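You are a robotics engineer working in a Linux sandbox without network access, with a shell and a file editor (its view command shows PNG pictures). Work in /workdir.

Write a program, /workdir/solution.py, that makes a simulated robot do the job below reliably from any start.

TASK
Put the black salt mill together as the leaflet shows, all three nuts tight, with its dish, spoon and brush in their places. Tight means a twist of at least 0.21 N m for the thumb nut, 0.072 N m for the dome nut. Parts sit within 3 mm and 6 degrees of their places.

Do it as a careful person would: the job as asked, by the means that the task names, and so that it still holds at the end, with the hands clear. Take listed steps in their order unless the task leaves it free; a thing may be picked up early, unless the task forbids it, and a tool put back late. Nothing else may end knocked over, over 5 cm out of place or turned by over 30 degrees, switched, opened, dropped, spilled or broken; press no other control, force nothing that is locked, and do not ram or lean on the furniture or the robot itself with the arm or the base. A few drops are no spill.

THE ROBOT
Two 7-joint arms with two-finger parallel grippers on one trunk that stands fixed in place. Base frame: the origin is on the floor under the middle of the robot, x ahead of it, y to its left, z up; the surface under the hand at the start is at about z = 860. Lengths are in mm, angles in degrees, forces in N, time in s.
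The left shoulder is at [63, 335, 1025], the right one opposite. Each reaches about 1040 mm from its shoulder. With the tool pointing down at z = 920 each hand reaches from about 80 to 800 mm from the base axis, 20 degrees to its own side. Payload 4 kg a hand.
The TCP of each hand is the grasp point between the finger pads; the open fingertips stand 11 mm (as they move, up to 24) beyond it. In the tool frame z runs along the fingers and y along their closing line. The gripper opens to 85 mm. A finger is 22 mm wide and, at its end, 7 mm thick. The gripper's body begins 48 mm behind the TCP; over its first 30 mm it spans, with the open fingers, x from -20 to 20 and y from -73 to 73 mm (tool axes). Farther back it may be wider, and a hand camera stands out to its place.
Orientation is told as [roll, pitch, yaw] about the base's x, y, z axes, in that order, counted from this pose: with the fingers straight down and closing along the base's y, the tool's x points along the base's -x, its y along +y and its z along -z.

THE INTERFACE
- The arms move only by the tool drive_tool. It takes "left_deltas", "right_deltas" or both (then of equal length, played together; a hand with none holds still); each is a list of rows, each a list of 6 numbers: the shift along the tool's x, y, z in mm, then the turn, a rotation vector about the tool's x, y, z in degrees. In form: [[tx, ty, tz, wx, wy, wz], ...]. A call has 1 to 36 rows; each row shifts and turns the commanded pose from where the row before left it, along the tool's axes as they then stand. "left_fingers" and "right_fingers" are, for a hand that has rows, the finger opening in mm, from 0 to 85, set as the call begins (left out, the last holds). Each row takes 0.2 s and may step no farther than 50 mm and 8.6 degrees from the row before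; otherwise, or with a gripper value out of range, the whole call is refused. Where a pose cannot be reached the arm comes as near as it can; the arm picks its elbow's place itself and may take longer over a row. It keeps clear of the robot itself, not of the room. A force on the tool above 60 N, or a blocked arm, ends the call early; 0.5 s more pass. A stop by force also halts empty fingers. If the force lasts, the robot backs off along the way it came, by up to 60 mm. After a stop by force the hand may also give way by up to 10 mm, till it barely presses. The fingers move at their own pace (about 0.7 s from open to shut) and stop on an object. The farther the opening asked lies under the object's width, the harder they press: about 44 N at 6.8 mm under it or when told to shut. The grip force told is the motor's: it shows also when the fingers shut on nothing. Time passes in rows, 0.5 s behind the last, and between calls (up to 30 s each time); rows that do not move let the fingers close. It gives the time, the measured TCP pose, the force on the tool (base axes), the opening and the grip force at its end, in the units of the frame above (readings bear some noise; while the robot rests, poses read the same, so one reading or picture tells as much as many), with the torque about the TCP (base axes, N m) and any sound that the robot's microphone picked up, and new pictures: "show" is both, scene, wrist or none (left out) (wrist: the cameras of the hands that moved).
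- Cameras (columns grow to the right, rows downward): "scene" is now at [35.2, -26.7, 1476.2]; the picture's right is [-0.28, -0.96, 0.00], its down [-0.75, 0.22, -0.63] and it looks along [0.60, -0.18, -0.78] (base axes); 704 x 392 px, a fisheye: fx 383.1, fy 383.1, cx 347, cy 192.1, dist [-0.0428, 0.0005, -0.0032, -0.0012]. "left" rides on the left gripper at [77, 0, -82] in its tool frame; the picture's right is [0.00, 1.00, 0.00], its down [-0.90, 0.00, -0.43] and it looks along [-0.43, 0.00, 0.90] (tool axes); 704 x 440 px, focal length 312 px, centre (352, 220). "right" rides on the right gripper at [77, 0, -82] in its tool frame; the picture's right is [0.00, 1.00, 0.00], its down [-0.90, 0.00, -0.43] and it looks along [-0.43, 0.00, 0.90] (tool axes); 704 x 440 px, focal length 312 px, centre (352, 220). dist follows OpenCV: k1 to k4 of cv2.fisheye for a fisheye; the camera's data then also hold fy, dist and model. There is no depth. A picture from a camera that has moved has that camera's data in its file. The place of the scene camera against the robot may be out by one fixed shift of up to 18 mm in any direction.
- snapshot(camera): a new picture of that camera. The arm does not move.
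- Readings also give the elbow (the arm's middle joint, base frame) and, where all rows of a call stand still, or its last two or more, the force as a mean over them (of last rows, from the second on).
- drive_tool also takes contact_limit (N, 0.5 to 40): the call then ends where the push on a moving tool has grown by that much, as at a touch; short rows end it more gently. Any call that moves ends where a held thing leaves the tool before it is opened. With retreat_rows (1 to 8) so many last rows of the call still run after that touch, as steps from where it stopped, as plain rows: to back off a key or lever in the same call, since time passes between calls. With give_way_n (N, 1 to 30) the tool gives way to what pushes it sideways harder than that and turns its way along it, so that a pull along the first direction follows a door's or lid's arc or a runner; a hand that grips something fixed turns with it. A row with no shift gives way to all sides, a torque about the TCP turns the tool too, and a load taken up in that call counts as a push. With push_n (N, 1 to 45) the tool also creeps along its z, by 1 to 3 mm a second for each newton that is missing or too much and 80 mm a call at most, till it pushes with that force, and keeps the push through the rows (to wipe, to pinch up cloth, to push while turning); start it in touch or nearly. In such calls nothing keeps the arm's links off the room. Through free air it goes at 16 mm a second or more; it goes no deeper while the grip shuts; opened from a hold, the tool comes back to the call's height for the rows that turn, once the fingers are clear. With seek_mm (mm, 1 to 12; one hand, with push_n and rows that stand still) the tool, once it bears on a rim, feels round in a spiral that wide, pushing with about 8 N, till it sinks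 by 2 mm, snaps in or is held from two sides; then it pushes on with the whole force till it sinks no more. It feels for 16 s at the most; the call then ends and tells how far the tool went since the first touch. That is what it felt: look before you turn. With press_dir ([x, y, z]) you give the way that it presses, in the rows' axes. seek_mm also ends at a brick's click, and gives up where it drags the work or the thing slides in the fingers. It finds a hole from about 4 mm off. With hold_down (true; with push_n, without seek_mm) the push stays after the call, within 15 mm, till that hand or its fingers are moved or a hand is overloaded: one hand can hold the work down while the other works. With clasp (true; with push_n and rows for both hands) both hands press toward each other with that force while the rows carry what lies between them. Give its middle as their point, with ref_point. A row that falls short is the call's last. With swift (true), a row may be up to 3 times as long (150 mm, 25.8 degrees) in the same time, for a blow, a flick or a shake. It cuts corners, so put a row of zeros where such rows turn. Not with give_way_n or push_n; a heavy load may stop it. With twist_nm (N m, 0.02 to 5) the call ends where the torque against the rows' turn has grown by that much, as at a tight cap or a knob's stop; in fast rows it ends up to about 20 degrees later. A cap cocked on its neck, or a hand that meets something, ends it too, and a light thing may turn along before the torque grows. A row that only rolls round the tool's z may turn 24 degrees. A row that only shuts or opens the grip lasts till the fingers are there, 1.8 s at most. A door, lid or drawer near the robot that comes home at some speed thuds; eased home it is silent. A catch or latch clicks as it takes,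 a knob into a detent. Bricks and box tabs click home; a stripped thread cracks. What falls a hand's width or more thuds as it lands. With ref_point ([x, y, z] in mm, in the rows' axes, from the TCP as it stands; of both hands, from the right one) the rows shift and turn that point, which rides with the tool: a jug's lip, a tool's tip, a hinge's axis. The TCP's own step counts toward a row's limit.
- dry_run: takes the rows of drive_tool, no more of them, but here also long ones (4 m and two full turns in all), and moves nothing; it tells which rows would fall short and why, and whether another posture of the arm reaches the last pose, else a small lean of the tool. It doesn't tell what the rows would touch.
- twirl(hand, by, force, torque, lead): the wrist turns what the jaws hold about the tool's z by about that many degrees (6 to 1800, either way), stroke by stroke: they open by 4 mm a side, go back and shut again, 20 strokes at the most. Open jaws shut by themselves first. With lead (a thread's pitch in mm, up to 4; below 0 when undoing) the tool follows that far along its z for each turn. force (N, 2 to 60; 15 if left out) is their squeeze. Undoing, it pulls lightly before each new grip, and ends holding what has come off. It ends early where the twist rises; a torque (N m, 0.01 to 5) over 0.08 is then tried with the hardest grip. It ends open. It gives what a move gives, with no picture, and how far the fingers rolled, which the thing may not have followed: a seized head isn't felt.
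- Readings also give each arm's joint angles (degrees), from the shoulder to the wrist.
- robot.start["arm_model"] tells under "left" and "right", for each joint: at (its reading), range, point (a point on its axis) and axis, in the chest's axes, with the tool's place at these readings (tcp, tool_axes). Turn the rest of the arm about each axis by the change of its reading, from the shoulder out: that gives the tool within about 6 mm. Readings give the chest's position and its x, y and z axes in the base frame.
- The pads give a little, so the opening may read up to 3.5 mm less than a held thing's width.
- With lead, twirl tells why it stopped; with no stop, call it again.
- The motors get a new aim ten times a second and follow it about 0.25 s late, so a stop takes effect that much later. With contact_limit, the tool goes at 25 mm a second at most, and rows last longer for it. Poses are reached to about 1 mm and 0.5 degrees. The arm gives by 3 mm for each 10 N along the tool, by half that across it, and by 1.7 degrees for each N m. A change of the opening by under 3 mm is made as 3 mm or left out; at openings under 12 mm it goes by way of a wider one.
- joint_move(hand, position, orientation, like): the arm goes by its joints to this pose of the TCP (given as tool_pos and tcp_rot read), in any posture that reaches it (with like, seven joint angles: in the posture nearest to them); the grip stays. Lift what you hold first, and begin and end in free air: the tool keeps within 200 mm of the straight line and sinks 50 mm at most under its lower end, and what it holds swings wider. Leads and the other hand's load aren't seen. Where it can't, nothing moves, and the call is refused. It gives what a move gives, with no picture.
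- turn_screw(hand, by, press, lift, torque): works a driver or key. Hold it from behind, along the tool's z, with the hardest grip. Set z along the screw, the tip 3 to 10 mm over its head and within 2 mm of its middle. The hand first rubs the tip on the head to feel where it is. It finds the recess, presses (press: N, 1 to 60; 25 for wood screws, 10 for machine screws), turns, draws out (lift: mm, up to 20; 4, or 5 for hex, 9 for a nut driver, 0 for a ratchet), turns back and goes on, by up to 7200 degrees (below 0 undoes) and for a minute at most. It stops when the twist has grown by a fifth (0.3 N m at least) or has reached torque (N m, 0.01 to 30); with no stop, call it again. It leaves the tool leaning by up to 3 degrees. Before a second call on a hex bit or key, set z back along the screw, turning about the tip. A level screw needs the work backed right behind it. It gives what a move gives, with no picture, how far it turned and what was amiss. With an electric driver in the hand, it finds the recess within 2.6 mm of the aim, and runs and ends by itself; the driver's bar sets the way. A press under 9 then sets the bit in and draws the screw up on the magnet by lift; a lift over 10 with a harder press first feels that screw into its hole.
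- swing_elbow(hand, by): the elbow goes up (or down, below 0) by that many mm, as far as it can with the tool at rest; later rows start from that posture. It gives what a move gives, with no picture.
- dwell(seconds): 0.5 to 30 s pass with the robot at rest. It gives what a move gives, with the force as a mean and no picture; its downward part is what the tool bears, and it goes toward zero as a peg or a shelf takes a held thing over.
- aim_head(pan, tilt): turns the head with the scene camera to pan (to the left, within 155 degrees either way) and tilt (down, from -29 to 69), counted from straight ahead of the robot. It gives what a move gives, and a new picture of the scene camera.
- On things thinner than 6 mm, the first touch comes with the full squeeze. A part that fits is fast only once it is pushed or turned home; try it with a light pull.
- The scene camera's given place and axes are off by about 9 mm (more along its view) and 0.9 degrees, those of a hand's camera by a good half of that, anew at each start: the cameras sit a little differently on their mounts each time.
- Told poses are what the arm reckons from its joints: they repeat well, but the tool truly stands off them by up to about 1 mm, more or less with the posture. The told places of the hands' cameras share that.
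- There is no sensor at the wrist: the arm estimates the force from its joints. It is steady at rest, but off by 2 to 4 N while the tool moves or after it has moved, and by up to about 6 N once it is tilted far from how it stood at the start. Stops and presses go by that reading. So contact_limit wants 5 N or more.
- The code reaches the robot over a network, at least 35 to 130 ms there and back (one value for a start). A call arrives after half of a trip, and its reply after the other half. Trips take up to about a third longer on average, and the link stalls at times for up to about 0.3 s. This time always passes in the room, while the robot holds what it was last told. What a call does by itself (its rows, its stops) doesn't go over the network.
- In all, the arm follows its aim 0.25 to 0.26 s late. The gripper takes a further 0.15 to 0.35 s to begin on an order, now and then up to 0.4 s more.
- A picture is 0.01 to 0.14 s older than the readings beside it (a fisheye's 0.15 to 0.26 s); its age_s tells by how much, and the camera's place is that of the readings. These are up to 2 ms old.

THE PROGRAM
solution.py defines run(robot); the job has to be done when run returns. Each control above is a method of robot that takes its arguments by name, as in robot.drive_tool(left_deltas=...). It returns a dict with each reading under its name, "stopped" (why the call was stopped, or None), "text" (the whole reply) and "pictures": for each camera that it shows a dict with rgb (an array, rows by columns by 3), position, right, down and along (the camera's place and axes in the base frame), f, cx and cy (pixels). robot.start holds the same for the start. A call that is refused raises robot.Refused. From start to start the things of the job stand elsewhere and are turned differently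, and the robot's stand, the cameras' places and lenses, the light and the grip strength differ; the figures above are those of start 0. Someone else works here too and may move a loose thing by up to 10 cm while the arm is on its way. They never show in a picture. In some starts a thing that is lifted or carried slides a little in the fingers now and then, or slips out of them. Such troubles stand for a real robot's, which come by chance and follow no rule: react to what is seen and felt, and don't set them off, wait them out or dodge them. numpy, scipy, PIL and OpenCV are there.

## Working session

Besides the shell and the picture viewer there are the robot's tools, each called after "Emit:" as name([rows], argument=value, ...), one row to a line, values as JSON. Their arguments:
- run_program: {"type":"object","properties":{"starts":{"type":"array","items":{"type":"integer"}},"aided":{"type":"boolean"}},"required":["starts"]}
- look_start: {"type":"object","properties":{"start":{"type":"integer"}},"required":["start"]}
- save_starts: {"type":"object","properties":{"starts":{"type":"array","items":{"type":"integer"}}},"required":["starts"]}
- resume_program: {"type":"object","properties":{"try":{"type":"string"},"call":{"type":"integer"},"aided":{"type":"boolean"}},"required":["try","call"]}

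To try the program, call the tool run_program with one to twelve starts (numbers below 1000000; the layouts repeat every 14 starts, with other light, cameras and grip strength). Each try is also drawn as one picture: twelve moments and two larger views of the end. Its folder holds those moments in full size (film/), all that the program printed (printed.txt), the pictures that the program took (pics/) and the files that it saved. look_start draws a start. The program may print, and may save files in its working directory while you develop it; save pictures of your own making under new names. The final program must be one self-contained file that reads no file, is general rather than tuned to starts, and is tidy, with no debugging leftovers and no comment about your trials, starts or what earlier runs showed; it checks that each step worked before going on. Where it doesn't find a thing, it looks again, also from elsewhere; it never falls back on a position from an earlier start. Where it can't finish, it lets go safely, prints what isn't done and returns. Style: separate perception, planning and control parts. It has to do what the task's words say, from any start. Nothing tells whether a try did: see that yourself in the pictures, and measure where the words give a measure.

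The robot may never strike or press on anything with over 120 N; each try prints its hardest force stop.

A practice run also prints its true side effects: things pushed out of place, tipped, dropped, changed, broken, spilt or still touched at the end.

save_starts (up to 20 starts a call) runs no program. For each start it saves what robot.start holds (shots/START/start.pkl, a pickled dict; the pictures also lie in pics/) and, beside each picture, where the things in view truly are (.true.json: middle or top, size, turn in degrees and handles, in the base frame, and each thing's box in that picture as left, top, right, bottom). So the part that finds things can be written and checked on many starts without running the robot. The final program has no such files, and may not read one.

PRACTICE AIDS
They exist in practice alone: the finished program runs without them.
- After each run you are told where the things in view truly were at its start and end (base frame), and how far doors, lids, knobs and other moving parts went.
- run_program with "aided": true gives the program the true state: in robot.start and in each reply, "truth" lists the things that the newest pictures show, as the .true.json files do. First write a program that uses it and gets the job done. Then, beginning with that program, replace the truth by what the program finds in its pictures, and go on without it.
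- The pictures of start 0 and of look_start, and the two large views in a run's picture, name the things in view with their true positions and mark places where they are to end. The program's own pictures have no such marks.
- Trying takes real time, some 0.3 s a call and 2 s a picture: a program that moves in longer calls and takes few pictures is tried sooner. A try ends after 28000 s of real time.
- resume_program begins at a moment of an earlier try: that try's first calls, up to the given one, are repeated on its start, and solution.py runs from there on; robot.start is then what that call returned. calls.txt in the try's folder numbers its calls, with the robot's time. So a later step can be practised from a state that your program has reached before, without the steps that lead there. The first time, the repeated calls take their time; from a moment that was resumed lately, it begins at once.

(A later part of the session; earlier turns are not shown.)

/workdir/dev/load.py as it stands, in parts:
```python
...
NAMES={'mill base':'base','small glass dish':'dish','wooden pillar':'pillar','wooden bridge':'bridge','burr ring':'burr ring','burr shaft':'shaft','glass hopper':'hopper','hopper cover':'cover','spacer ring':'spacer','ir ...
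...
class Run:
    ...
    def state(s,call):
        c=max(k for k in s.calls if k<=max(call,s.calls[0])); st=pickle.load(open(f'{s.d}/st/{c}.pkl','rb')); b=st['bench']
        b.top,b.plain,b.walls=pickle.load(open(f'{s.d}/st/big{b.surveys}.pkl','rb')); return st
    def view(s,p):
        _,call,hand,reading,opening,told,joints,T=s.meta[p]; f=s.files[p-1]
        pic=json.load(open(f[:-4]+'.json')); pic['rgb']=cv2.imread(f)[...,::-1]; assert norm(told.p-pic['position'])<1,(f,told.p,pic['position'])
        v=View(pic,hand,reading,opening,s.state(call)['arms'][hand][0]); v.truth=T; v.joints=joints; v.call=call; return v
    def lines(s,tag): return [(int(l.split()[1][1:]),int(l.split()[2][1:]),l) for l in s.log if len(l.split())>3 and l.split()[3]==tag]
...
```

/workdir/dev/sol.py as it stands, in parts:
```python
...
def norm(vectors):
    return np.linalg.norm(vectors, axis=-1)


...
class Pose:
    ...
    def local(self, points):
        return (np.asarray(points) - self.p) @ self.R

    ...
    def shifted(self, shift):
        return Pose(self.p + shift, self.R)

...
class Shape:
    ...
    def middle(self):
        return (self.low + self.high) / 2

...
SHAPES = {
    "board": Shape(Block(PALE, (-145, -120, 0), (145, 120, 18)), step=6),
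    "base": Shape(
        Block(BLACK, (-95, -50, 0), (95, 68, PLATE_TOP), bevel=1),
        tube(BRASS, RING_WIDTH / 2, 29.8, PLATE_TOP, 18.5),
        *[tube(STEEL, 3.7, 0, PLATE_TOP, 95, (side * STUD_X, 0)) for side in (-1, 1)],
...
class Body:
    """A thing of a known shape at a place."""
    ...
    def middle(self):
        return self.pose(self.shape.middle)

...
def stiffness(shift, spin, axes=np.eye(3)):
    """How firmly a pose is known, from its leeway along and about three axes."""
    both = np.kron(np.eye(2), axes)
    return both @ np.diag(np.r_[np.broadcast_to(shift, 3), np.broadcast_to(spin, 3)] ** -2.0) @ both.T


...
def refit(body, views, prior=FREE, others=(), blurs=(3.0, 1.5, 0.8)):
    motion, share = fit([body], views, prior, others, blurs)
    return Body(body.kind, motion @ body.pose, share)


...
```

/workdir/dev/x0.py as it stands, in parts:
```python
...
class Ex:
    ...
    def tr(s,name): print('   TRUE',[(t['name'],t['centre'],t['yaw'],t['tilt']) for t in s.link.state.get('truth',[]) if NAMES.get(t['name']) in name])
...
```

```bash
cd /workdir; cat src/38_detect.py | sed -n 1,260p
```

```text
# =============================================================================
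# Perception: finding the parts, however they lie
# =============================================================================

# Parts that are told apart together; the plainer ones come first.
LOOKALIKES = (("bridge",), ("cover",), ("dish", "hopper"), ("pillar", "grip"), ("burr ring",), ("crank",),
              ("spoon", "brush"), ("shaft",), ("thumb nut", "dome nut", "spacer"))

# What a fit has to score to count as that part.
LEAST_SCORE = {"bridge": 0.6, "cover": 0.5, "dish": 0.48, "hopper": 0.34, "pillar": 0.52, "grip": 0.5,
               "burr ring": 0.44, "crank": 0.5, "spoon": 0.5, "brush": 0.48, "shaft": 0.38,
               "thumb nut": 0.38, "dome nut": 0.45, "spacer": 0.45}


class Stencil:
    """Probe points of a shape as an eye sees it: on its edges, on its face and just around it."""

    COUNTS = (40, 16, 16)

    def __init__(self, shape, eye):
        edges, rim = shape.outline(eye)
        sight = unit(eye - shape.middle)
        edges = choose(edges, norm(np.cross(edges[:, 3:6], sight)) * np.where(rim, 1, 0.5), self.COUNTS[0])
        face = shape.face(eye)
        face = choose(face, face[:, 3:6] @ sight, self.COUNTS[1])
        self.points = np.vstack([edges[:, :3], face[:, :3], self._halo(shape, eye)])
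        self.tangents, self.materials = edges[:, 3:6], face[:, 6].astype(int)

    def _halo(self, shape, eye):
        camera = Pose(eye, swing(Z, shape.middle - eye))
        seen, distance = camera.local(shape.cloud), norm(shape.middle - eye)
        hull = cv2.convexHull(np.float32(distance * seen[:, :2] / seen[:, 2:]))[:, 0]
        sides = np.roll(hull, -1, 0) - hull
        ring = np.vstack([corner + spread(norm(side), 1)[:, None] * side + 5 * unit(side[::-1] * [1, -1])
                          for corner, side in zip(hull, sides)])
        return camera(choose(np.c_[ring, np.full(len(ring), distance)], np.ones(len(ring)), self.COUNTS[2]))


def choose(rows, weights, count):
    """A fixed number of the rows, spread evenly by their weights."""
    return rows[np.searchsorted(np.cumsum(weights) / weights.sum(), spread(count, 1))]


@lru_cache(maxsize=None)
def stencil(kind, polar, azimuth):
    shape = SHAPES[kind]
    return Stencil(shape, shape.middle + 280 * (sin(polar) * level(azimuth) + cos(polar) * Z))


def stencils(kind, eyes):
    """The probe points, edge tangents and materials for each eye (all in the shape's frame)."""
    shape = SHAPES[kind]
    sights = eyes - shape.middle
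    polars, azimuths = 10 * np.rint(angle_between(sights, Z) / 10), heading(sights.T)
    if shape.period > 90:
        azimuths, spins = 30 * np.rint(azimuths / 30), np.eye(3)
    else:
        azimuths, spins = 0 * azimuths, Rotation.from_rotvec(-azimuths[:, None] * Z, degrees=True).as_matrix()
    chosen = [stencil(kind, *key) for key in zip(polars.tolist(), azimuths.tolist())]
    return (np.array([s.points for s in chosen]) @ spins, np.array([s.tangents for s in chosen]) @ spins,
            np.array([s.materials for s in chosen]))


@lru_cache(maxsize=None)
def postures(kind):
    """Rotations in which a part may stand, lie or lean, and how high its middle is then."""
    shape = SHAPES[kind]
    if kind == "bridge":
        angles = grid(np.arange(0, 180, 4), (-12, -6, 0, 6, 12), (-20, 0, 20))
    elif kind == "crank":
        angles = grid(np.arange(0, 360, 9), (-16, 0, 16), (-90, -60, -22, 0, 22, 60, 90, 180))
    else:
        step = min(22.5, 400 / shape.radius)
        tilts = np.linspace(0, 180, 2 * round(90 / step) + 1)
        tilts = tilts[(tilts <= 90) | (not shape.reversible)]
        tilts = tilts[(tilts == 0) | (np.abs(tilts - 90) < 30) | (not shape.sunk)]
        angles = [(360 * k, tilt, 0) for tilt in tilts for k in spread(360 * sin(tilt), step)]
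    rotations = Rotation.from_euler("ZYX", angles, degrees=True).as_matrix()
    if kind == "spoon":
        rotations = np.vstack([rotations[:None if spin % 180 == 90 else 1] @ turn(spin * Z)
                               for spin in range(0, 360, 30)])
    heights = -(rotations[:, 2] @ (shape.cloud - shape.middle).T).min(1)
    in_hole = (rotations[:, 2, 2] > 0.999) & (shape.sunk > 0)
    return np.vstack([rotations, rotations[in_hole]]), np.r_[heights, heights[in_hole] - shape.sunk]


def match(kind, rotations, middles, shifts, view):
    """How well a view agrees with each placing of a part after each shift."""
    shape, (on_edge, on_face, around) = SHAPES[kind], Stencil.COUNTS
    points, tangents, materials = stencils(kind, shape.middle + ((view.pose.p - middles)[:, None] @ rotations)[:, 0])
    points = middles[:, None] + (points - shape.middle) @ rotations.transpose(0, 2, 1)
    pixels = view.project(points)
    along = view.project(points[:, :on_edge] + tangents @ rotations.transpose(0, 2, 1)) - pixels[:, :on_edge]
    directions = np.rint((heading(along.T).T + 90) * DIRECTIONS / 180).astype(int) % DIRECTIONS
    layers = np.c_[len(PALETTE) + directions, materials, np.full((len(points), around), shape.material)]
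    weights = np.repeat([1 / on_edge, 0.5 / on_face, -0.4 / around], Stencil.COUNTS) * view.frames(pixels)
    moves = view.project(middles[0] + shifts) - view.project(middles[0])
    strides = [1, view.size[0]]
    cells = np.int32(layers * view.size.prod() + np.rint(pixels) @ strides)[..., None] + np.int32(np.rint(moves) @ strides)
    return (np.float32(weights / 100)[:, None] @ np.float32(view.cues.take(cells, mode="clip")))[:, 0]


def guesses_at(kind, seed, views, ground, count):
    """The best few distinct placings of a part near a seed, by their rough agreement with the views."""
    shape, (rotations, heights) = SHAPES[kind], postures(kind)
    levels = ground.levels_near(seed, shape.radius + 6)
    rotations = np.tile(rotations, (len(levels), 1, 1))
    middles = grid(seed[:1], seed[1:2], (levels[:, None] + heights).ravel())
    shifts = grid(*[np.arange(-15, 16, 3)] * 2, [0])
    scores, kept = 0, np.arange(len(middles))
    for number, view in enumerate(views):
        scores = scores + match(kind, rotations[kept], middles[kept], shifts, view) / len(views)
        if number:
            best = np.argsort(-scores.max(1))[:max(60, len(kept) // 3)]
            scores, kept = scores[best], kept[best]
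    return distinct([Body(kind, Pose(middles[k] + shifts[row.argmax()], rotations[k]) @ Pose(-shape.middle), row.max())
                     for row, k in zip(scores, kept)], count)


def distinct(bodies, count, angle=35):
    """The best few of the bodies that differ in place or turn."""
    kept = []
    for body in sorted(bodies, key=by_score, reverse=True):
        if len(kept) < count and not any(norm(body.middle - other.middle) < 6
                                         and turn_between(body.kind, body.pose, other.pose) < angle for other in kept):
            kept.append(body)
    return kept


def turn_between(kind, pose, other):
    """By how much two poses of a part differ in turn, as far as it shows."""
    shape = SHAPES[kind]
    tilt = abs(wrap(angle_between(pose.z, other.z), 180 if shape.reversible else 360))
    return max(tilt, abs(wrap(angle_between(pose.x, other.x), shape.period)) if shape.period else 0)


def likeness(body, views, others):
    """How much the body's face has its materials' colours, and its surroundings have not."""
    inside, outside, (on_edge, on_face, _) = [0], [0], Stencil.COUNTS
    for view in views:
        points, _, materials = stencils(body.kind, body.pose.local(view.pose.p)[None])
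        points = body.pose(points[0, on_edge:])
        seen = in_sight(view, points, others) & view.shows(points)
        layers = np.r_[materials[0], np.full(len(points) - on_face, body.shape.material)]
        columns, rows = np.rint(view.project(points[seen])).astype(int).T
        values = list(view.cues[layers[seen], rows, columns] / 100)
        inside += values[:seen[:on_face].sum()]
        outside += values[seen[:on_face].sum():]
    return np.mean(inside) - np.mean(outside)


def stood_up(body, ground):
    """The body set level on the surface under it, or None if it is not nearly so."""
    shape, pose = body.shape, body.pose
    if shape.reversible and body.tilt > 90:
        pose = pose.turned(turn(180 * pose.x), body.middle)
    pose_before, pose = pose, pose.turned(swing(pose.z, Z * np.sign(pose.z[2])), body.middle)
    levels = ground.levels_near(body.middle, shape.radius)
    drops = np.r_[levels, levels[levels > ground.table] - shape.sunk] - pose(shape.cloud)[:, 2].min()
    stood = Body(body.kind, pose.shifted(min(drops, key=abs) * Z))
    rests = -shape.sunk - 3 < ground.clearance(stood.cloud).min() < 1
    return stood if rests and norm(stood.cloud - pose_before(shape.cloud)).max() < 4.5 else None


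def settle(guess, views, ground, others):
    """A guess fitted to the views, and scored by its edges, its colours and how well it rests."""
    body = refit(guess, views, FREE, others)
    stood = stood_up(body, ground)
    if stood:
        stood = refit(stood, views, STANDING, others, blurs=(1.5, 0.8))
        body = stood if stood.score > 0.8 * body.score else body
    hover = ground.clearance(body.cloud).min() if body is not stood else 0
    body.score += 0.3 * likeness(body, views, others) - np.clip(0.05 * (abs(hover) - 1.5), 0, 0.15)
    body.score *= ground.clearance(body.middle) > 0
    return body


class Scan:
    """A set of views, and what they show of each cell of the table."""

    def __init__(self, views, ground):
        self.views, self.ground, self._cues = views, ground, {}

    def chart(self, layer_of, lift):
        points = Chart.points(ndimage.uniform_filter(self.ground.height, 5) + lift)
        shown = np.array([view.shows(points) & (norm(points - view.pose.p) < 500) for view in self.views])
        return majority([sample(np.float32(layer_of(view)), view.project(points)) for view in self.views], shown)

    def table_top(self):
        """The cells that the table covers."""
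        wooden = self.chart(lambda view: view.cues[[TABLE, PALE, BRASS]].sum(0), 0) > 50
        patches = ndimage.label(ndimage.binary_opening(wooden, iterations=2))[0]
        largest = np.uint8(patches == np.bincount(patches[patches > 0]).argmax())
        return cv2.fillConvexPoly(largest, cv2.convexHull(cv2.findNonZero(largest)), 1) > 0

    def cue(self, material):
        """Where there seems to be a thing of this material."""
        if material not in self._cues:
            layer = self.chart(lambda view: view.cues[material] / 100 * (0.1 + view.busy / 255), 9)
            self._cues[material] = cv2.GaussianBlur(layer, (0, 0), 1.2)
        return self._cues[material]

    def seeds(self, kind, region, count):
        cue, points = self.cue(SHAPES[kind].material) * region, Chart.points(self.ground.height + 10)
        for _ in range(count):
            if cue.max() < 0.05:
                return
            seed = points[np.unravel_index(cue.argmax(), cue.shape)]
            cue[norm(points[..., :2] - seed[:2]) < 20] = 0
            yield seed

    def candidates(self, kind, seeds, known, tries=14):
        """Fitted placings of a part near the seeds, best first."""
        def best_at(places):
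            near = [(place, nearest_views(self.views, place, 6)) for place in places]
            return [guess for place, views in near if len(views) > 1
                    for guess in guesses_at(kind, place, views, self.ground, 4) if not overlaps(guess, known)]

        guesses = distinct(best_at(seeds), tries)
        guesses = distinct(guesses + best_at(guess.middle for guess in distinct(guesses, 3, 360)), tries)
        others = {*self.ground.slabs, *known}
        return distinct([settle(guess, nearest_views(self.views, guess.middle, 7), self.ground, others)
                         for guess in guesses if guess.score > 0.3 * guesses[0].score], tries)

    def find(self, kinds, region, known, seeds, lenience):
        """As many of the listed parts as show in the region, beside the known bodies."""
        found = []
        for group in LOOKALIKES:
            wanted = [kind for kind in kinds if kind in group]
            taken = clouds(body for body in known + found if body not in self.ground.slabs)
            free, options = region & (Chart.distance_to(taken) > 4), {}
            for kind in set(wanted):
                fits = self.candidates(kind, self.seeds(kind, free, seeds), known + found)
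                options[kind] = distinct([body for body in fits if body.score > lenience * LEAST_SCORE[kind]], 5, 360)
            found += best_together([options[kind] for kind in wanted])
        return found


def best_together(options, taken=()):
    """One body or none from each list, such that none overlap and their scores add up highest."""
    if not options:
        return list(taken)
    ways = [best_together(options[1:], (*taken, body)) for body in options[0] if not overlaps(body, taken)]
    return max([*ways, best_together(options[1:], taken)], key=lambda way: sum(body.score - 0.25 for body in way))


def overlaps(body, others):
    """Whether the body takes up room that one of the others does."""
    def within(a, b):
        if b.kind == "base":
            return norm(np.abs(b.pose.local(a.middle)) - (CUP_X, CUP_Y, PLATE_TOP + 9)) < 12
        gaps = np.abs(b.pose.local(a.cloud) - b.shape.middle) / (b.shape.high - b.shape.middle)
        return np.mean((gaps.max(1) < 1) & ((norm(gaps[:, :2]) < 1) | (b.shape.period > 90))) > 0.2

    return any(within(body, other) or within(other, body) for other in others
               if other.kind != "board" and norm(body.middle - other.middle) < body.shape.radius + other.shape.radius)
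```

```bash
cd /workdir/dev; export OMP_NUM_THREADS=1 OPENBLAS_NUM_THREADS=1; cat > t28.py <<'E'
from load import *
rows=[]
for name in sys.argv[1:]:
    r=Run(name)
    for c,p,l in r.lines('taken'):
        st=r.state(c); load=st['arms'][r.meta[p][2]][1]; kind=load.kind
        def loc(q):
            m=r.meta[q]; T=[t for t in m[7] if NAMES[t['name']]==kind]
            return m[3].local(min(T,key=lambda t:norm(m[3].p-t['centre']))['centre']) if T else np.full(3,np.nan)
        for q in (p+1,p+2):
            if q not in r.meta or abs(r.meta[q][4]-r.meta[p][4])>2: break
            v=r.view(q); others=st['bench'].mill
            def fitted(drop,lee): return refit(Body(kind,(v.tool@load.hold).shifted(-drop*Z)),[v],stiffness((0.1,0.1,lee),0.1),others)
            n=fitted(0,.1)
            best=max((fitted(s,3) for s in (2,6,10,14)),key=by_score)
            m=SHAPES[kind].middle; d=(v.tool@load.hold)(m)[2]-best.middle[2]; tr=(loc(q)-loc(p))
            rows.append((best.score-n.score,tr[2]>2,f"{name} {kind} p{q} true{tr.round(1)} n {n.score:.2f} best {best.score:.2f} drop {d:.1f}"))
print(len(rows))
for k,(g,t,s) in enumerate(sorted(rows)[::-1]):
    if k<26 or t: print(f'{g:.2f}',s)
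E
python t28.py $(ls ../runs | grep -E "^01[4-6]")
```

```text
296
0.37 016_start21 thumb nut p93 true[-0.3 -0.4  3.1] n 0.19 best 0.56 drop 3.1
0.35 014_start3 thumb nut p151 true[-1.5  1.   7.2] n 0.22 best 0.57 drop 7.5
0.33 016_start21 thumb nut p92 true[-0.  -1.   3.1] n 0.20 best 0.53 drop 2.9
0.30 014_start3 thumb nut p152 true[-1.   0.9  8.1] n 0.21 best 0.51 drop 8.0
0.27 016_start21 shaft p135 true[ 0.  -0.6 11.3] n 0.13 best 0.39 drop 11.0
0.25 016_start21 shaft p136 true[ 0.  -0.4 11.9] n 0.15 best 0.40 drop 11.2
0.20 016_start21 brush p254 true[-0.1  0.3  3.1] n 0.32 best 0.52 drop 3.4
0.18 016_start21 brush p255 true[ 0.1 -0.2  3.9] n 0.30 best 0.47 drop 3.5
0.15 014_start6 pillar p55 true[-1.   0.1 -2.5] n 0.39 best 0.55 drop -1.7
0.15 014_start6 pillar p56 true[-0.8 -0.4 -2.4] n 0.39 best 0.53 drop -1.7
0.09 014_start6 shaft p33 true[ 1.1  0.2 -0.5] n 0.37 best 0.46 drop 1.7
0.08 016_start21 grip p216 true[1.8 0.8 1.4] n 0.35 best 0.43 drop -0.9
0.06 014_start3 thumb nut p114 true[ 0.5 -0.9 -0.4] n 0.45 best 0.51 drop 0.7
0.05 016_start21 grip p217 true[2.  0.7 1.1] n 0.40 best 0.46 drop -0.7
0.04 015_start10 spoon p33 true[ 0.  -0.6  0.1] n 0.55 best 0.59 drop -0.6
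0.04 016_start21 spoon p244 true[-1.  -0.7  2.8] n 0.37 best 0.40 drop 2.2
0.04 016_start14 spoon p213 true[-0.2  0.1 -0.2] n 0.35 best 0.39 drop -0.2
0.03 016_start14 thumb nut p106 true[-0.2 -0.2 -0.1] n 0.48 best 0.51 drop -0.6
0.03 014_start4 grip p195 true[ 0.3 -1.1  0.6] n 0.30 best 0.32 drop -0.4
0.03 016_start14 spoon p214 true[ 0.1  0.5 -0.2] n 0.28 best 0.30 drop 0.5
0.03 016_start21 dome nut p227 true[nan nan nan] n 0.58 best 0.60 drop -0.3
0.02 014_start4 crank p186 true[ 0.2 -0.8  0.2] n 0.43 best 0.45 drop -0.6
0.02 014_start4 crank p185 true[ 0.2 -0.8  0.1] n 0.41 best 0.43 drop -0.7
0.02 015_start10 spoon p34 true[ 0.5  0.  -0.4] n 0.51 best 0.53 drop -0.5
0.02 015_start10 brush p43 true[-0.2 -0.7  0.7] n 0.42 best 0.44 drop 0.5
0.02 014_start4 spacer p168 true[ 0.5  0.3 -0.7] n 0.54 best 0.56 drop -0.4
0.02 016_start21 spoon p245 true[-1.  -0.5  3.4] n 0.31 best 0.32 drop 1.6
```

```bash
cd /workdir; grep -n -E "PLAN crank|MISHAP|LOCATE crank|gripped.* (7.8|72.8)|set down|SOUND" runs/016_start24/log.txt | sed -E 's/\.0\b//g' | cut -c1-230
```

```text
64:306 c232 p54   SOUND [heard: thud]
65:306 c232 p54 MISHAP the pillar slipped out of the fingers
75:376 c281 p65   set down [-0.25 -0.28 -0.56] | off[-0.17 -0.32 -0] F[0.7 1 -0.8] w22.7 stopped in row 8 (left hand)
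144:876 c481 p104 MISHAP the thumb nut slipped out of the fingers
262:1537 c825 p181 LOCATE crank crank[502.3 -311.8 868.6] t92 y92.6 s0.65 (true d[-0 2 -1] t90 y93) crank[502.1 -311.7 868.1] t91 y92.2 s0.71 (true d[-0 2 -0] t90 y93)
263:1537 c826 p181 PLAN crank right w72.8 g8.9 | [511 -311 878] l2 w[48 -2 -1] o12 c0.5 | [607 -300 898] l0 w[63 0 -44] o12 c0 ->tilt90
266:1555 c835 p183   gripped 73.3 72.8 | off[0.21 -0.14 0.16] F[1.2 0.5 2.5] w73.3 
269:1567 c843 p185   set down [0.59 -0.59 -0.13] | off[0 0 0] F[-0.6 1.4 6] w73.3 
271:1584 c858 p188 LOCATE crank crank[600.7 -294.7 887.5] t90 y48.9 s0.00 (true d[0 3 -2] t90 y49) crank[600.1 -293.8 885.4] t91 y48.9 s0.68 (true d[1 2 1] t90 y49)
272:1584 c859 p188 PLAN crank right w7.8 g10.4 | [609 -297 906] l-3 w[67 -3 46] o16 c0.4 | [656 -395 908] l0 w[71 0 45] o16 c0 ->tilt90
275:1599 c868 p190   gripped 9.9 7.8 | off[0.34 0.14 0.07] F[0.9 2.1 0.8] w9.9 
278:1610 c876 p192   set down [0.03 0.35 -1.1] | off[-0.01 0.34 -0] F[1.2 -0.1 2.2] w9.9 stopped in row 8 (right hand
280:1627 c891 p195 LOCATE crank crank[648 -389.6 886.6] t90 y39.1 s0.00 (true d[2 2 -1] t90 y39) crank[648.8 -389.5 885.6] t91 y39 s0.67 (true d[1 1 0] t90 y39)
281:1627 c892 p195 PLAN crank right w7.8 g10.4 | [657 -394 906] l-3 w[73 -3 46] o16 c0.5 | [609 -298 908] l0 w[65 0 45] o16 c0 ->tilt90
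284:1644 c901 p197   gripped 9.9 7.8 | off[-0.38 -0.41 0.05] F[0.6 0.3 1.2] w9.9 
287:1655 c909 p199   set down [-0.14 0 -0.49] | off[-0.13 0.02 -0] F[-0.6 1.3 3] w9.9 stopped in row 8 (right hand
289:1672 c924 p202 LOCATE crank crank[599.8 -294 887.2] t90 y49.1 s0.00 (true d[1 2 -1] t90 y48) crank[599.7 -293.7 885.2] t92 y48.1 s0.68 (true d[1 2 1] t90 y48)
290:1672 c925 p202 PLAN crank right w7.8 g10.4 | [608 -297 906] l-3 w[66 -3 45] o16 c0.5 | [656 -395 908] l0 w[71 0 45] o16 c0 ->tilt90
293:1690 c934 p204   gripped 9.9 7.8 | off[-0.2 0.17 -0.12] F[1.4 2.5 1.3] w9.9 
295:1691 c936 p205 MISHAP the crank slipped out of the fingers
298:1725 c964 p212 LOCATE crank crank[599.2 -293.9 885.4] t91 y48.5 s0.72 (true d[1 2 1] t90 y49) crank[599 -293.8 885.6] t91 y48.8 s0.70 (true d[1 2 0] t90 y49)
299:1725 c965 p212 PLAN crank right w7.8 g10.4 | [608 -297 906] l-3 w[67 -3 46] o16 c0.4 | [656 -395 908] l0 w[71 0 45] o16 c0 ->tilt90
302:1740 c974 p214   gripped 9.9 7.8 | off[-0.09 0.09 -0.31] F[0.4 2.2 0.9] w9.9 
304:1744 c978 p215 MISHAP the crank slipped out of the fingers
307:1775 c1006 p222 LOCATE crank crank[600.4 -295.5 885.5] t92 y48.5 s0.69 (true d[1 1 0] t90 y49) crank[600.5 -295.3 885.5] t91 y48.4 s0.67 (true d[1 1 0] t90 y49)
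308:1775 c1007 p222 PLAN crank right w7.8 g10.4 | [609 -298 906] l-3 w[67 -3 45] o16 c0.4 | [656 -395 908] l0 w[71 0 45] o16 c0 ->tilt90
311:1790 c1016 p224   gripped 9.9 7.8 | off[0.26 0.09 -0.26] F[1.1 2.5 1.8] w9.9 
314:1798 c1023 p226 MISHAP the crank slipped out of the fingers
317:1829 c1051 p233 LOCATE crank crank[648.9 -390 885.7] t91 y38.1 s0.70 (true d[1 2 0] t90 y38) crank[648.9 -389.9 885.2] t92 y38 s0.67 (true d[1 2 1] t90 y38)
318:1829 c1052 p233 PLAN crank right w7.8 g10.4 | [657 -394 906] l-3 w[73 -3 45] o16 c0.5 | [609 -298 908] l0 w[65 0 45] o16 c0 ->tilt90
321:1844 c1061 p235   gripped 9.9 7.8 | off[-0 -0.01 0.1] F[0.8 1.3 1.1] w9.9 
324:1855 c1069 p237   set down [0.1 0.26 -0.73] | off[0.1 0.26 4.3] F[-1.1 1.5 6.3] w9.9 
326:1872 c1084 p240 LOCATE crank crank[600.2 -293.8 887] t90 y48.6 s0.00 (true d[1 2 -1] t90 y48) crank[600.3 -293.4 885.4] t92 y47.5 s0.68 (true d[1 1 1] t90 y48)
327:1872 c1085 p240 PLAN crank right w7.8 g10.4 | [609 -296 906] l-3 w[66 -3 44] o16 c0.5 | [656 -395 908] l0 w[71 0 45] o16 c0 ->tilt90
330:1890 c1094 p242   gripped 9.9 7.8 | off[0.18 0.22 -0.01] F[0.3 0.5 2] w9.9 
333:1897 c1101 p244 MISHAP the crank slipped out of the fingers
336:1928 c1129 p251 LOCATE crank crank[667.3 -394.9 891.9] t0 y52.4 s0.78 (true d[1 2 0] t0 y52) crank[667.3 -394.8 891.6] t0 y52.3 s0.78 (true d[1 2 0] t0 y52)
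337:1928 c1130 p251 PLAN crank right w18 g4.4 | [651 -416 905] l0 w[70 0 61] o16 c0 | [616 -68 1032] l0 w[94 0 48] o16 c1.4 ->tilt0
```

```bash
cd /workdir; cat dev/t13.py dev/why.py; cat src/46_nuts.py src/25_gripper.py
```

```text
from load import *
# offline planning of whole jobs
for s in map(int,sys.argv[1:]):
    B=bench(s); B.plain|=Chart.distance_to(np.vstack([B.rims,clouds(B.mill+B.loose)]))<25; T0=time.time()
    for b in list(B.loose):
        if not b.upright and b.kind not in UTENSILS and norm(b.middle-B.base.pose.p)<170:
            p=Planner(B,b,REACH,lambda *a:True).aside(); print(s,'clear',b.kind,round(b.tilt),tell(p),flush=True)
            if p: B.loose.remove(b); B.loose.insert(0,Body(b.kind,p.target))
    sh=base_shift(B,REACH)
    if sh is not None: print(s,'shift',sh); B.move_mill(Pose(sh))
    for st in LEAFLET:
        for k in range(5):
            c=[b for b in B.loose if b.kind==st.kind]
            if not c: break
            b=min(c,key=lambda b:not b.upright); t0=time.time(); P=Planner(B,b,REACH,lambda *a:True)
            p=P.to_seat(st); direct=bool(p); p=p or P.aside()
            if not p or (not direct and (b.upright or p.cost>17)) or direct and (p.cost>11 or st.kind in UTENSILS) or st.kind in("shaft","bridge") and not b.upright or time.time()-t0>12: print(s,st.kind,round(b.tilt),'D' if direct else 'A',f'{time.time()-t0:.0f}s',tell(p),flush=True)
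            B.loose.remove(b)
            if direct or not p: break
            B.loose.insert(0,Body(b.kind,p.target))
        B.mounted[st]=Body(st.kind,B.seat(st)@Pose(R=turn(-90*Z*(st.kind=='crank'))))
    print(s,'total',round(time.time()-T0))
from load import *
def why(P,targets,steepest=70):
    T=stack(targets); C=Counter(); ex=[]
    for g in grasps(P.body.kind):
        if not len(tools_at(T[:1],g)[0].p) or not len(tools_at(P.start,g)[0].p): continue
        for r in P.reaches:
            C[r.hand,'0geom']+=1
            if not np.isfinite(r.strain(tools_at(P.start,g)[0])).any(): continue
            C[r.hand,'1reach']+=1
            a=P.options(r,P.start,g,np.zeros(1))
            if not a: continue
            C[r.hand,'2pickfree']+=1
            b=P.options(r,T,g,np.zeros(len(targets)))
            if not b: continue
            C[r.hand,'3placefree']+=1
            if not g.fits: continue
            C[r.hand,'4fits']+=1
            a=P.best_stance(a,g)
            if not a: continue
            C[r.hand,'5pick']+=1
            b=P.best_stance(b,g)
            if not b: continue
            C[r.hand,'6place']+=1; ex.append(Transfer(r.hand,g,a,b))
    print(sorted(C.items()))
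    ex.sort(key=lambda p:p.cost); f=[P.is_feasible(p) for p in ex[:400]]; print('feasible',sum(f),len(f),[k for k,x in enumerate(f) if x][:3])
    for p in ex[:2]+[p for p,x in zip(ex,f) if x][:2]: print('  ',tell(p))
    return ex
# =============================================================================
# Planning: turning the nuts
# =============================================================================

def over_nut(kind, foot, yaw):
    """The upright pose in which the fingers turn a nut that has its foot at a point."""
    pinch = PINCHES[kind][0]
    return Pose(foot + (max(pinch.start[2], 2.5) + fingertip(pinch.width)) * Z, facing(yaw))


def hand_for_nut(reaches, kind, foot):
    return max(reaches, key=lambda reach: reach.slack(over_nut(kind, foot, 0)))


def base_shift(bench, reaches):
    """A free, short way to draw the base so that every nut can be turned from above; None if there is no need."""
    nuts = [(step.kind, bench.base.pose(step.seat)) for step in LEAFLET if step.kind == "thumb nut"]
    nuts.append(("dome nut", bench.base.pose((0, 0, 159))))

    def slack(shift):
        return min(max(reach.slack(over_nut(kind, foot + shift, 0)) for reach in reaches) for kind, foot in nuts)

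    if slack(0) > 25:
        return None
    plate, half = bench.ground.boxes[-1]
    around = plate.local(Room(bench, *bench.mill).near(plate.p))
    gap_now = box_gap(around, half).min()
    best, least = None, np.inf
    for angle in range(110, 251, 10):
        for length in range(4, 130, 2):
            shift = length * level(angle)
            if box_gap(around - shift @ plate.R, half).min() < min(gap_now - 1, 10):
                break
            cost = max(25 - slack(shift), 0) + 100 * (slack(shift) < 10) + 30 * (length > 46) + 0.1 * (length + shift[0])
            cost += 0.05 * abs(length - 46)
            best, least = (shift, cost) if cost < least else (best, least)
    return best


def crank_stops(bench, reach, turning):
    """Poses, best first, in which shut fingers stand in the crank's way and clear of the hand that turns the nut."""
    crank, hand = bench.part("crank"), gripper(0)
    swept = np.vstack([(turning @ Pose(R=turn(angle * Z)))(gripper(36).corners().reshape(-1, 3))
                       for angle in range(0, 360, 4)])
    room = Room(bench)
    points, stops = np.vstack([room.near(turning.p, 450), swept]), []
    for azimuth, lean, roll in itertools.product(range(0, 360, 10), (90, 80, 70), (0, -45, 45, -90, 90)):
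        axes = turn((azimuth + 180) * Z) @ turn(-lean * Y) @ facing(180 + roll)
        tip = crank.pose((0, 0, 9)) + 42 * level(azimuth)
        tool = Pose(tip - fingertip(0) * axes[:, 2], axes)
        tool = tool.shifted((crank.pose.p[2] - 1 - tool(hand.corners()[[0, 5]])[..., 2].min()) * Z)
        cost = max(reach.strain(tool), reach.strain(tool.shifted(-50 * tool.z + 40 * Z)))
        if np.isfinite(cost):
            gap = hand.clearance(tool.local(points), -Z)[0]
            if gap > 3:
                stops.append((cost + 20 / gap + abs(roll) / 45, tool))
    return [tool for _, tool in sorted(stops, key=lambda stop: stop[0])]


def fingertip(opening):
    """How far the fingertips stand beyond the TCP: the fingers swing on 57 mm links."""
    return np.sqrt(57.15 ** 2 - (opening / 2 - 5.5) ** 2) - 32.55


class Gripper:
    """The hand at one opening, as boxes in the tool's frame."""

    HALF_PAD = 11.0

    def __init__(self, opening):
        gap, tip = opening / 2, fingertip(opening)
        finger = [((-11, gap, tip - 20), (11, gap + 7.5, tip)),
                  ((-11, gap, tip - 38), (11, gap + 10, tip - 20)),
                  ((-19.5, gap + 1, tip - 53), (19.5, gap + 30, tip - 38)),
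                  ((-19.5, 0.6 * gap + 1, tip - 68), (19.5, gap + 32, tip - 53)),
                  ((-20, 0.3 * gap + 3, -78), (20, 62 + 0.26 * gap, tip - 62))]
        mirrored = [((x0, -y1, z0), (x1, -y0, z1)) for (x0, y0, z0), (x1, y1, z1) in finger]
        palm = [((-20, -40, -78), (20, 40, -48))]
        rest = [((-38, -42, -145), (38, 42, -72)),
                ((-47, -47, -350), (47, 47, -140)),
                ((30, -18, -125), (108, 18, -68)),
                ((30, -48, -180), (80, 48, -135))]
        low, high = np.array(finger + mirrored + palm + rest, float).transpose(1, 0, 2)
        self.middles, self.halves = (low + high) / 2, (high - low) / 2
        self.in_view = slice(0, len(finger + mirrored + palm))
        self.berths = np.interp(high[:, 2], (-70, tip - 20), (3, 0))

    def corners(self, margin=0.0):
        return self.middles[:, None] + (self.halves[:, None] + margin) * grid(*[(-1, 1)] * 3)

    def finger_corners(self, margin):
        return self.corners(margin)[self.in_view]

    @cached_property
    def cloud(self):
        return np.vstack([Block(BLACK, middle - half + 2, middle + half - 2).skin(min(0.6 * max(half), 22))[:, :3]
                          for middle, half in zip(self.middles, self.halves)])

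    def touches(self, points, margin):
        """Whether one of the points (in the tool's frame) is within a margin of the hand."""
        return (np.abs(points[:, None] - self.middles) < self.halves + self.berths[:, None] + margin).all(-1).any()

    def clearance(self, points, way):
        """How near the hand comes to the points as it leaves along a way between the pads (all in the tool's frame).

        The second figure takes what lies right under the hand less seriously.
        """
        side = self.middles[:, 1] >= 0
        axes = np.c_[np.cross(Y, way), Y, -np.copysign(X, way), -np.copysign(Z, way)]
        middles = np.float32(self.middles[side] @ axes)
        halves = np.float32(self.halves[side] @ np.abs(axes) + self.berths[side, None])
        points = np.float32(points[np.abs(points[:, 1]) < 85] @ axes)
        points[:, 1] = np.abs(points[:, 1])
        gaps = np.ascontiguousarray(points.T)[:, None] - middles.T[..., None]
        gaps[:2] = np.abs(gaps[:2])
        gaps -= halves.T[..., None]
        gaps = gaps[:, gaps.max(0) < 5].T
        return gaps.max(1).min(initial=5), (gaps - 3 * way @ axes).max(1).min(initial=5)

    def hides(self, points, eye, margin=0.7):
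        """Which points the fingers hide from the eye (all in the tool's frame)."""
        enter, leave = box_span(eye - self.middles[self.in_view], (points - eye)[:, None],
                                self.halves[self.in_view] + margin)
        return ((enter < leave) & (enter < 1) & (leave > 0)).any(1)


@lru_cache(maxsize=None)
def _gripper(half_millimetres):
    return Gripper(half_millimetres / 2)


def gripper(opening):
    return _gripper(round(2 * opening))
```

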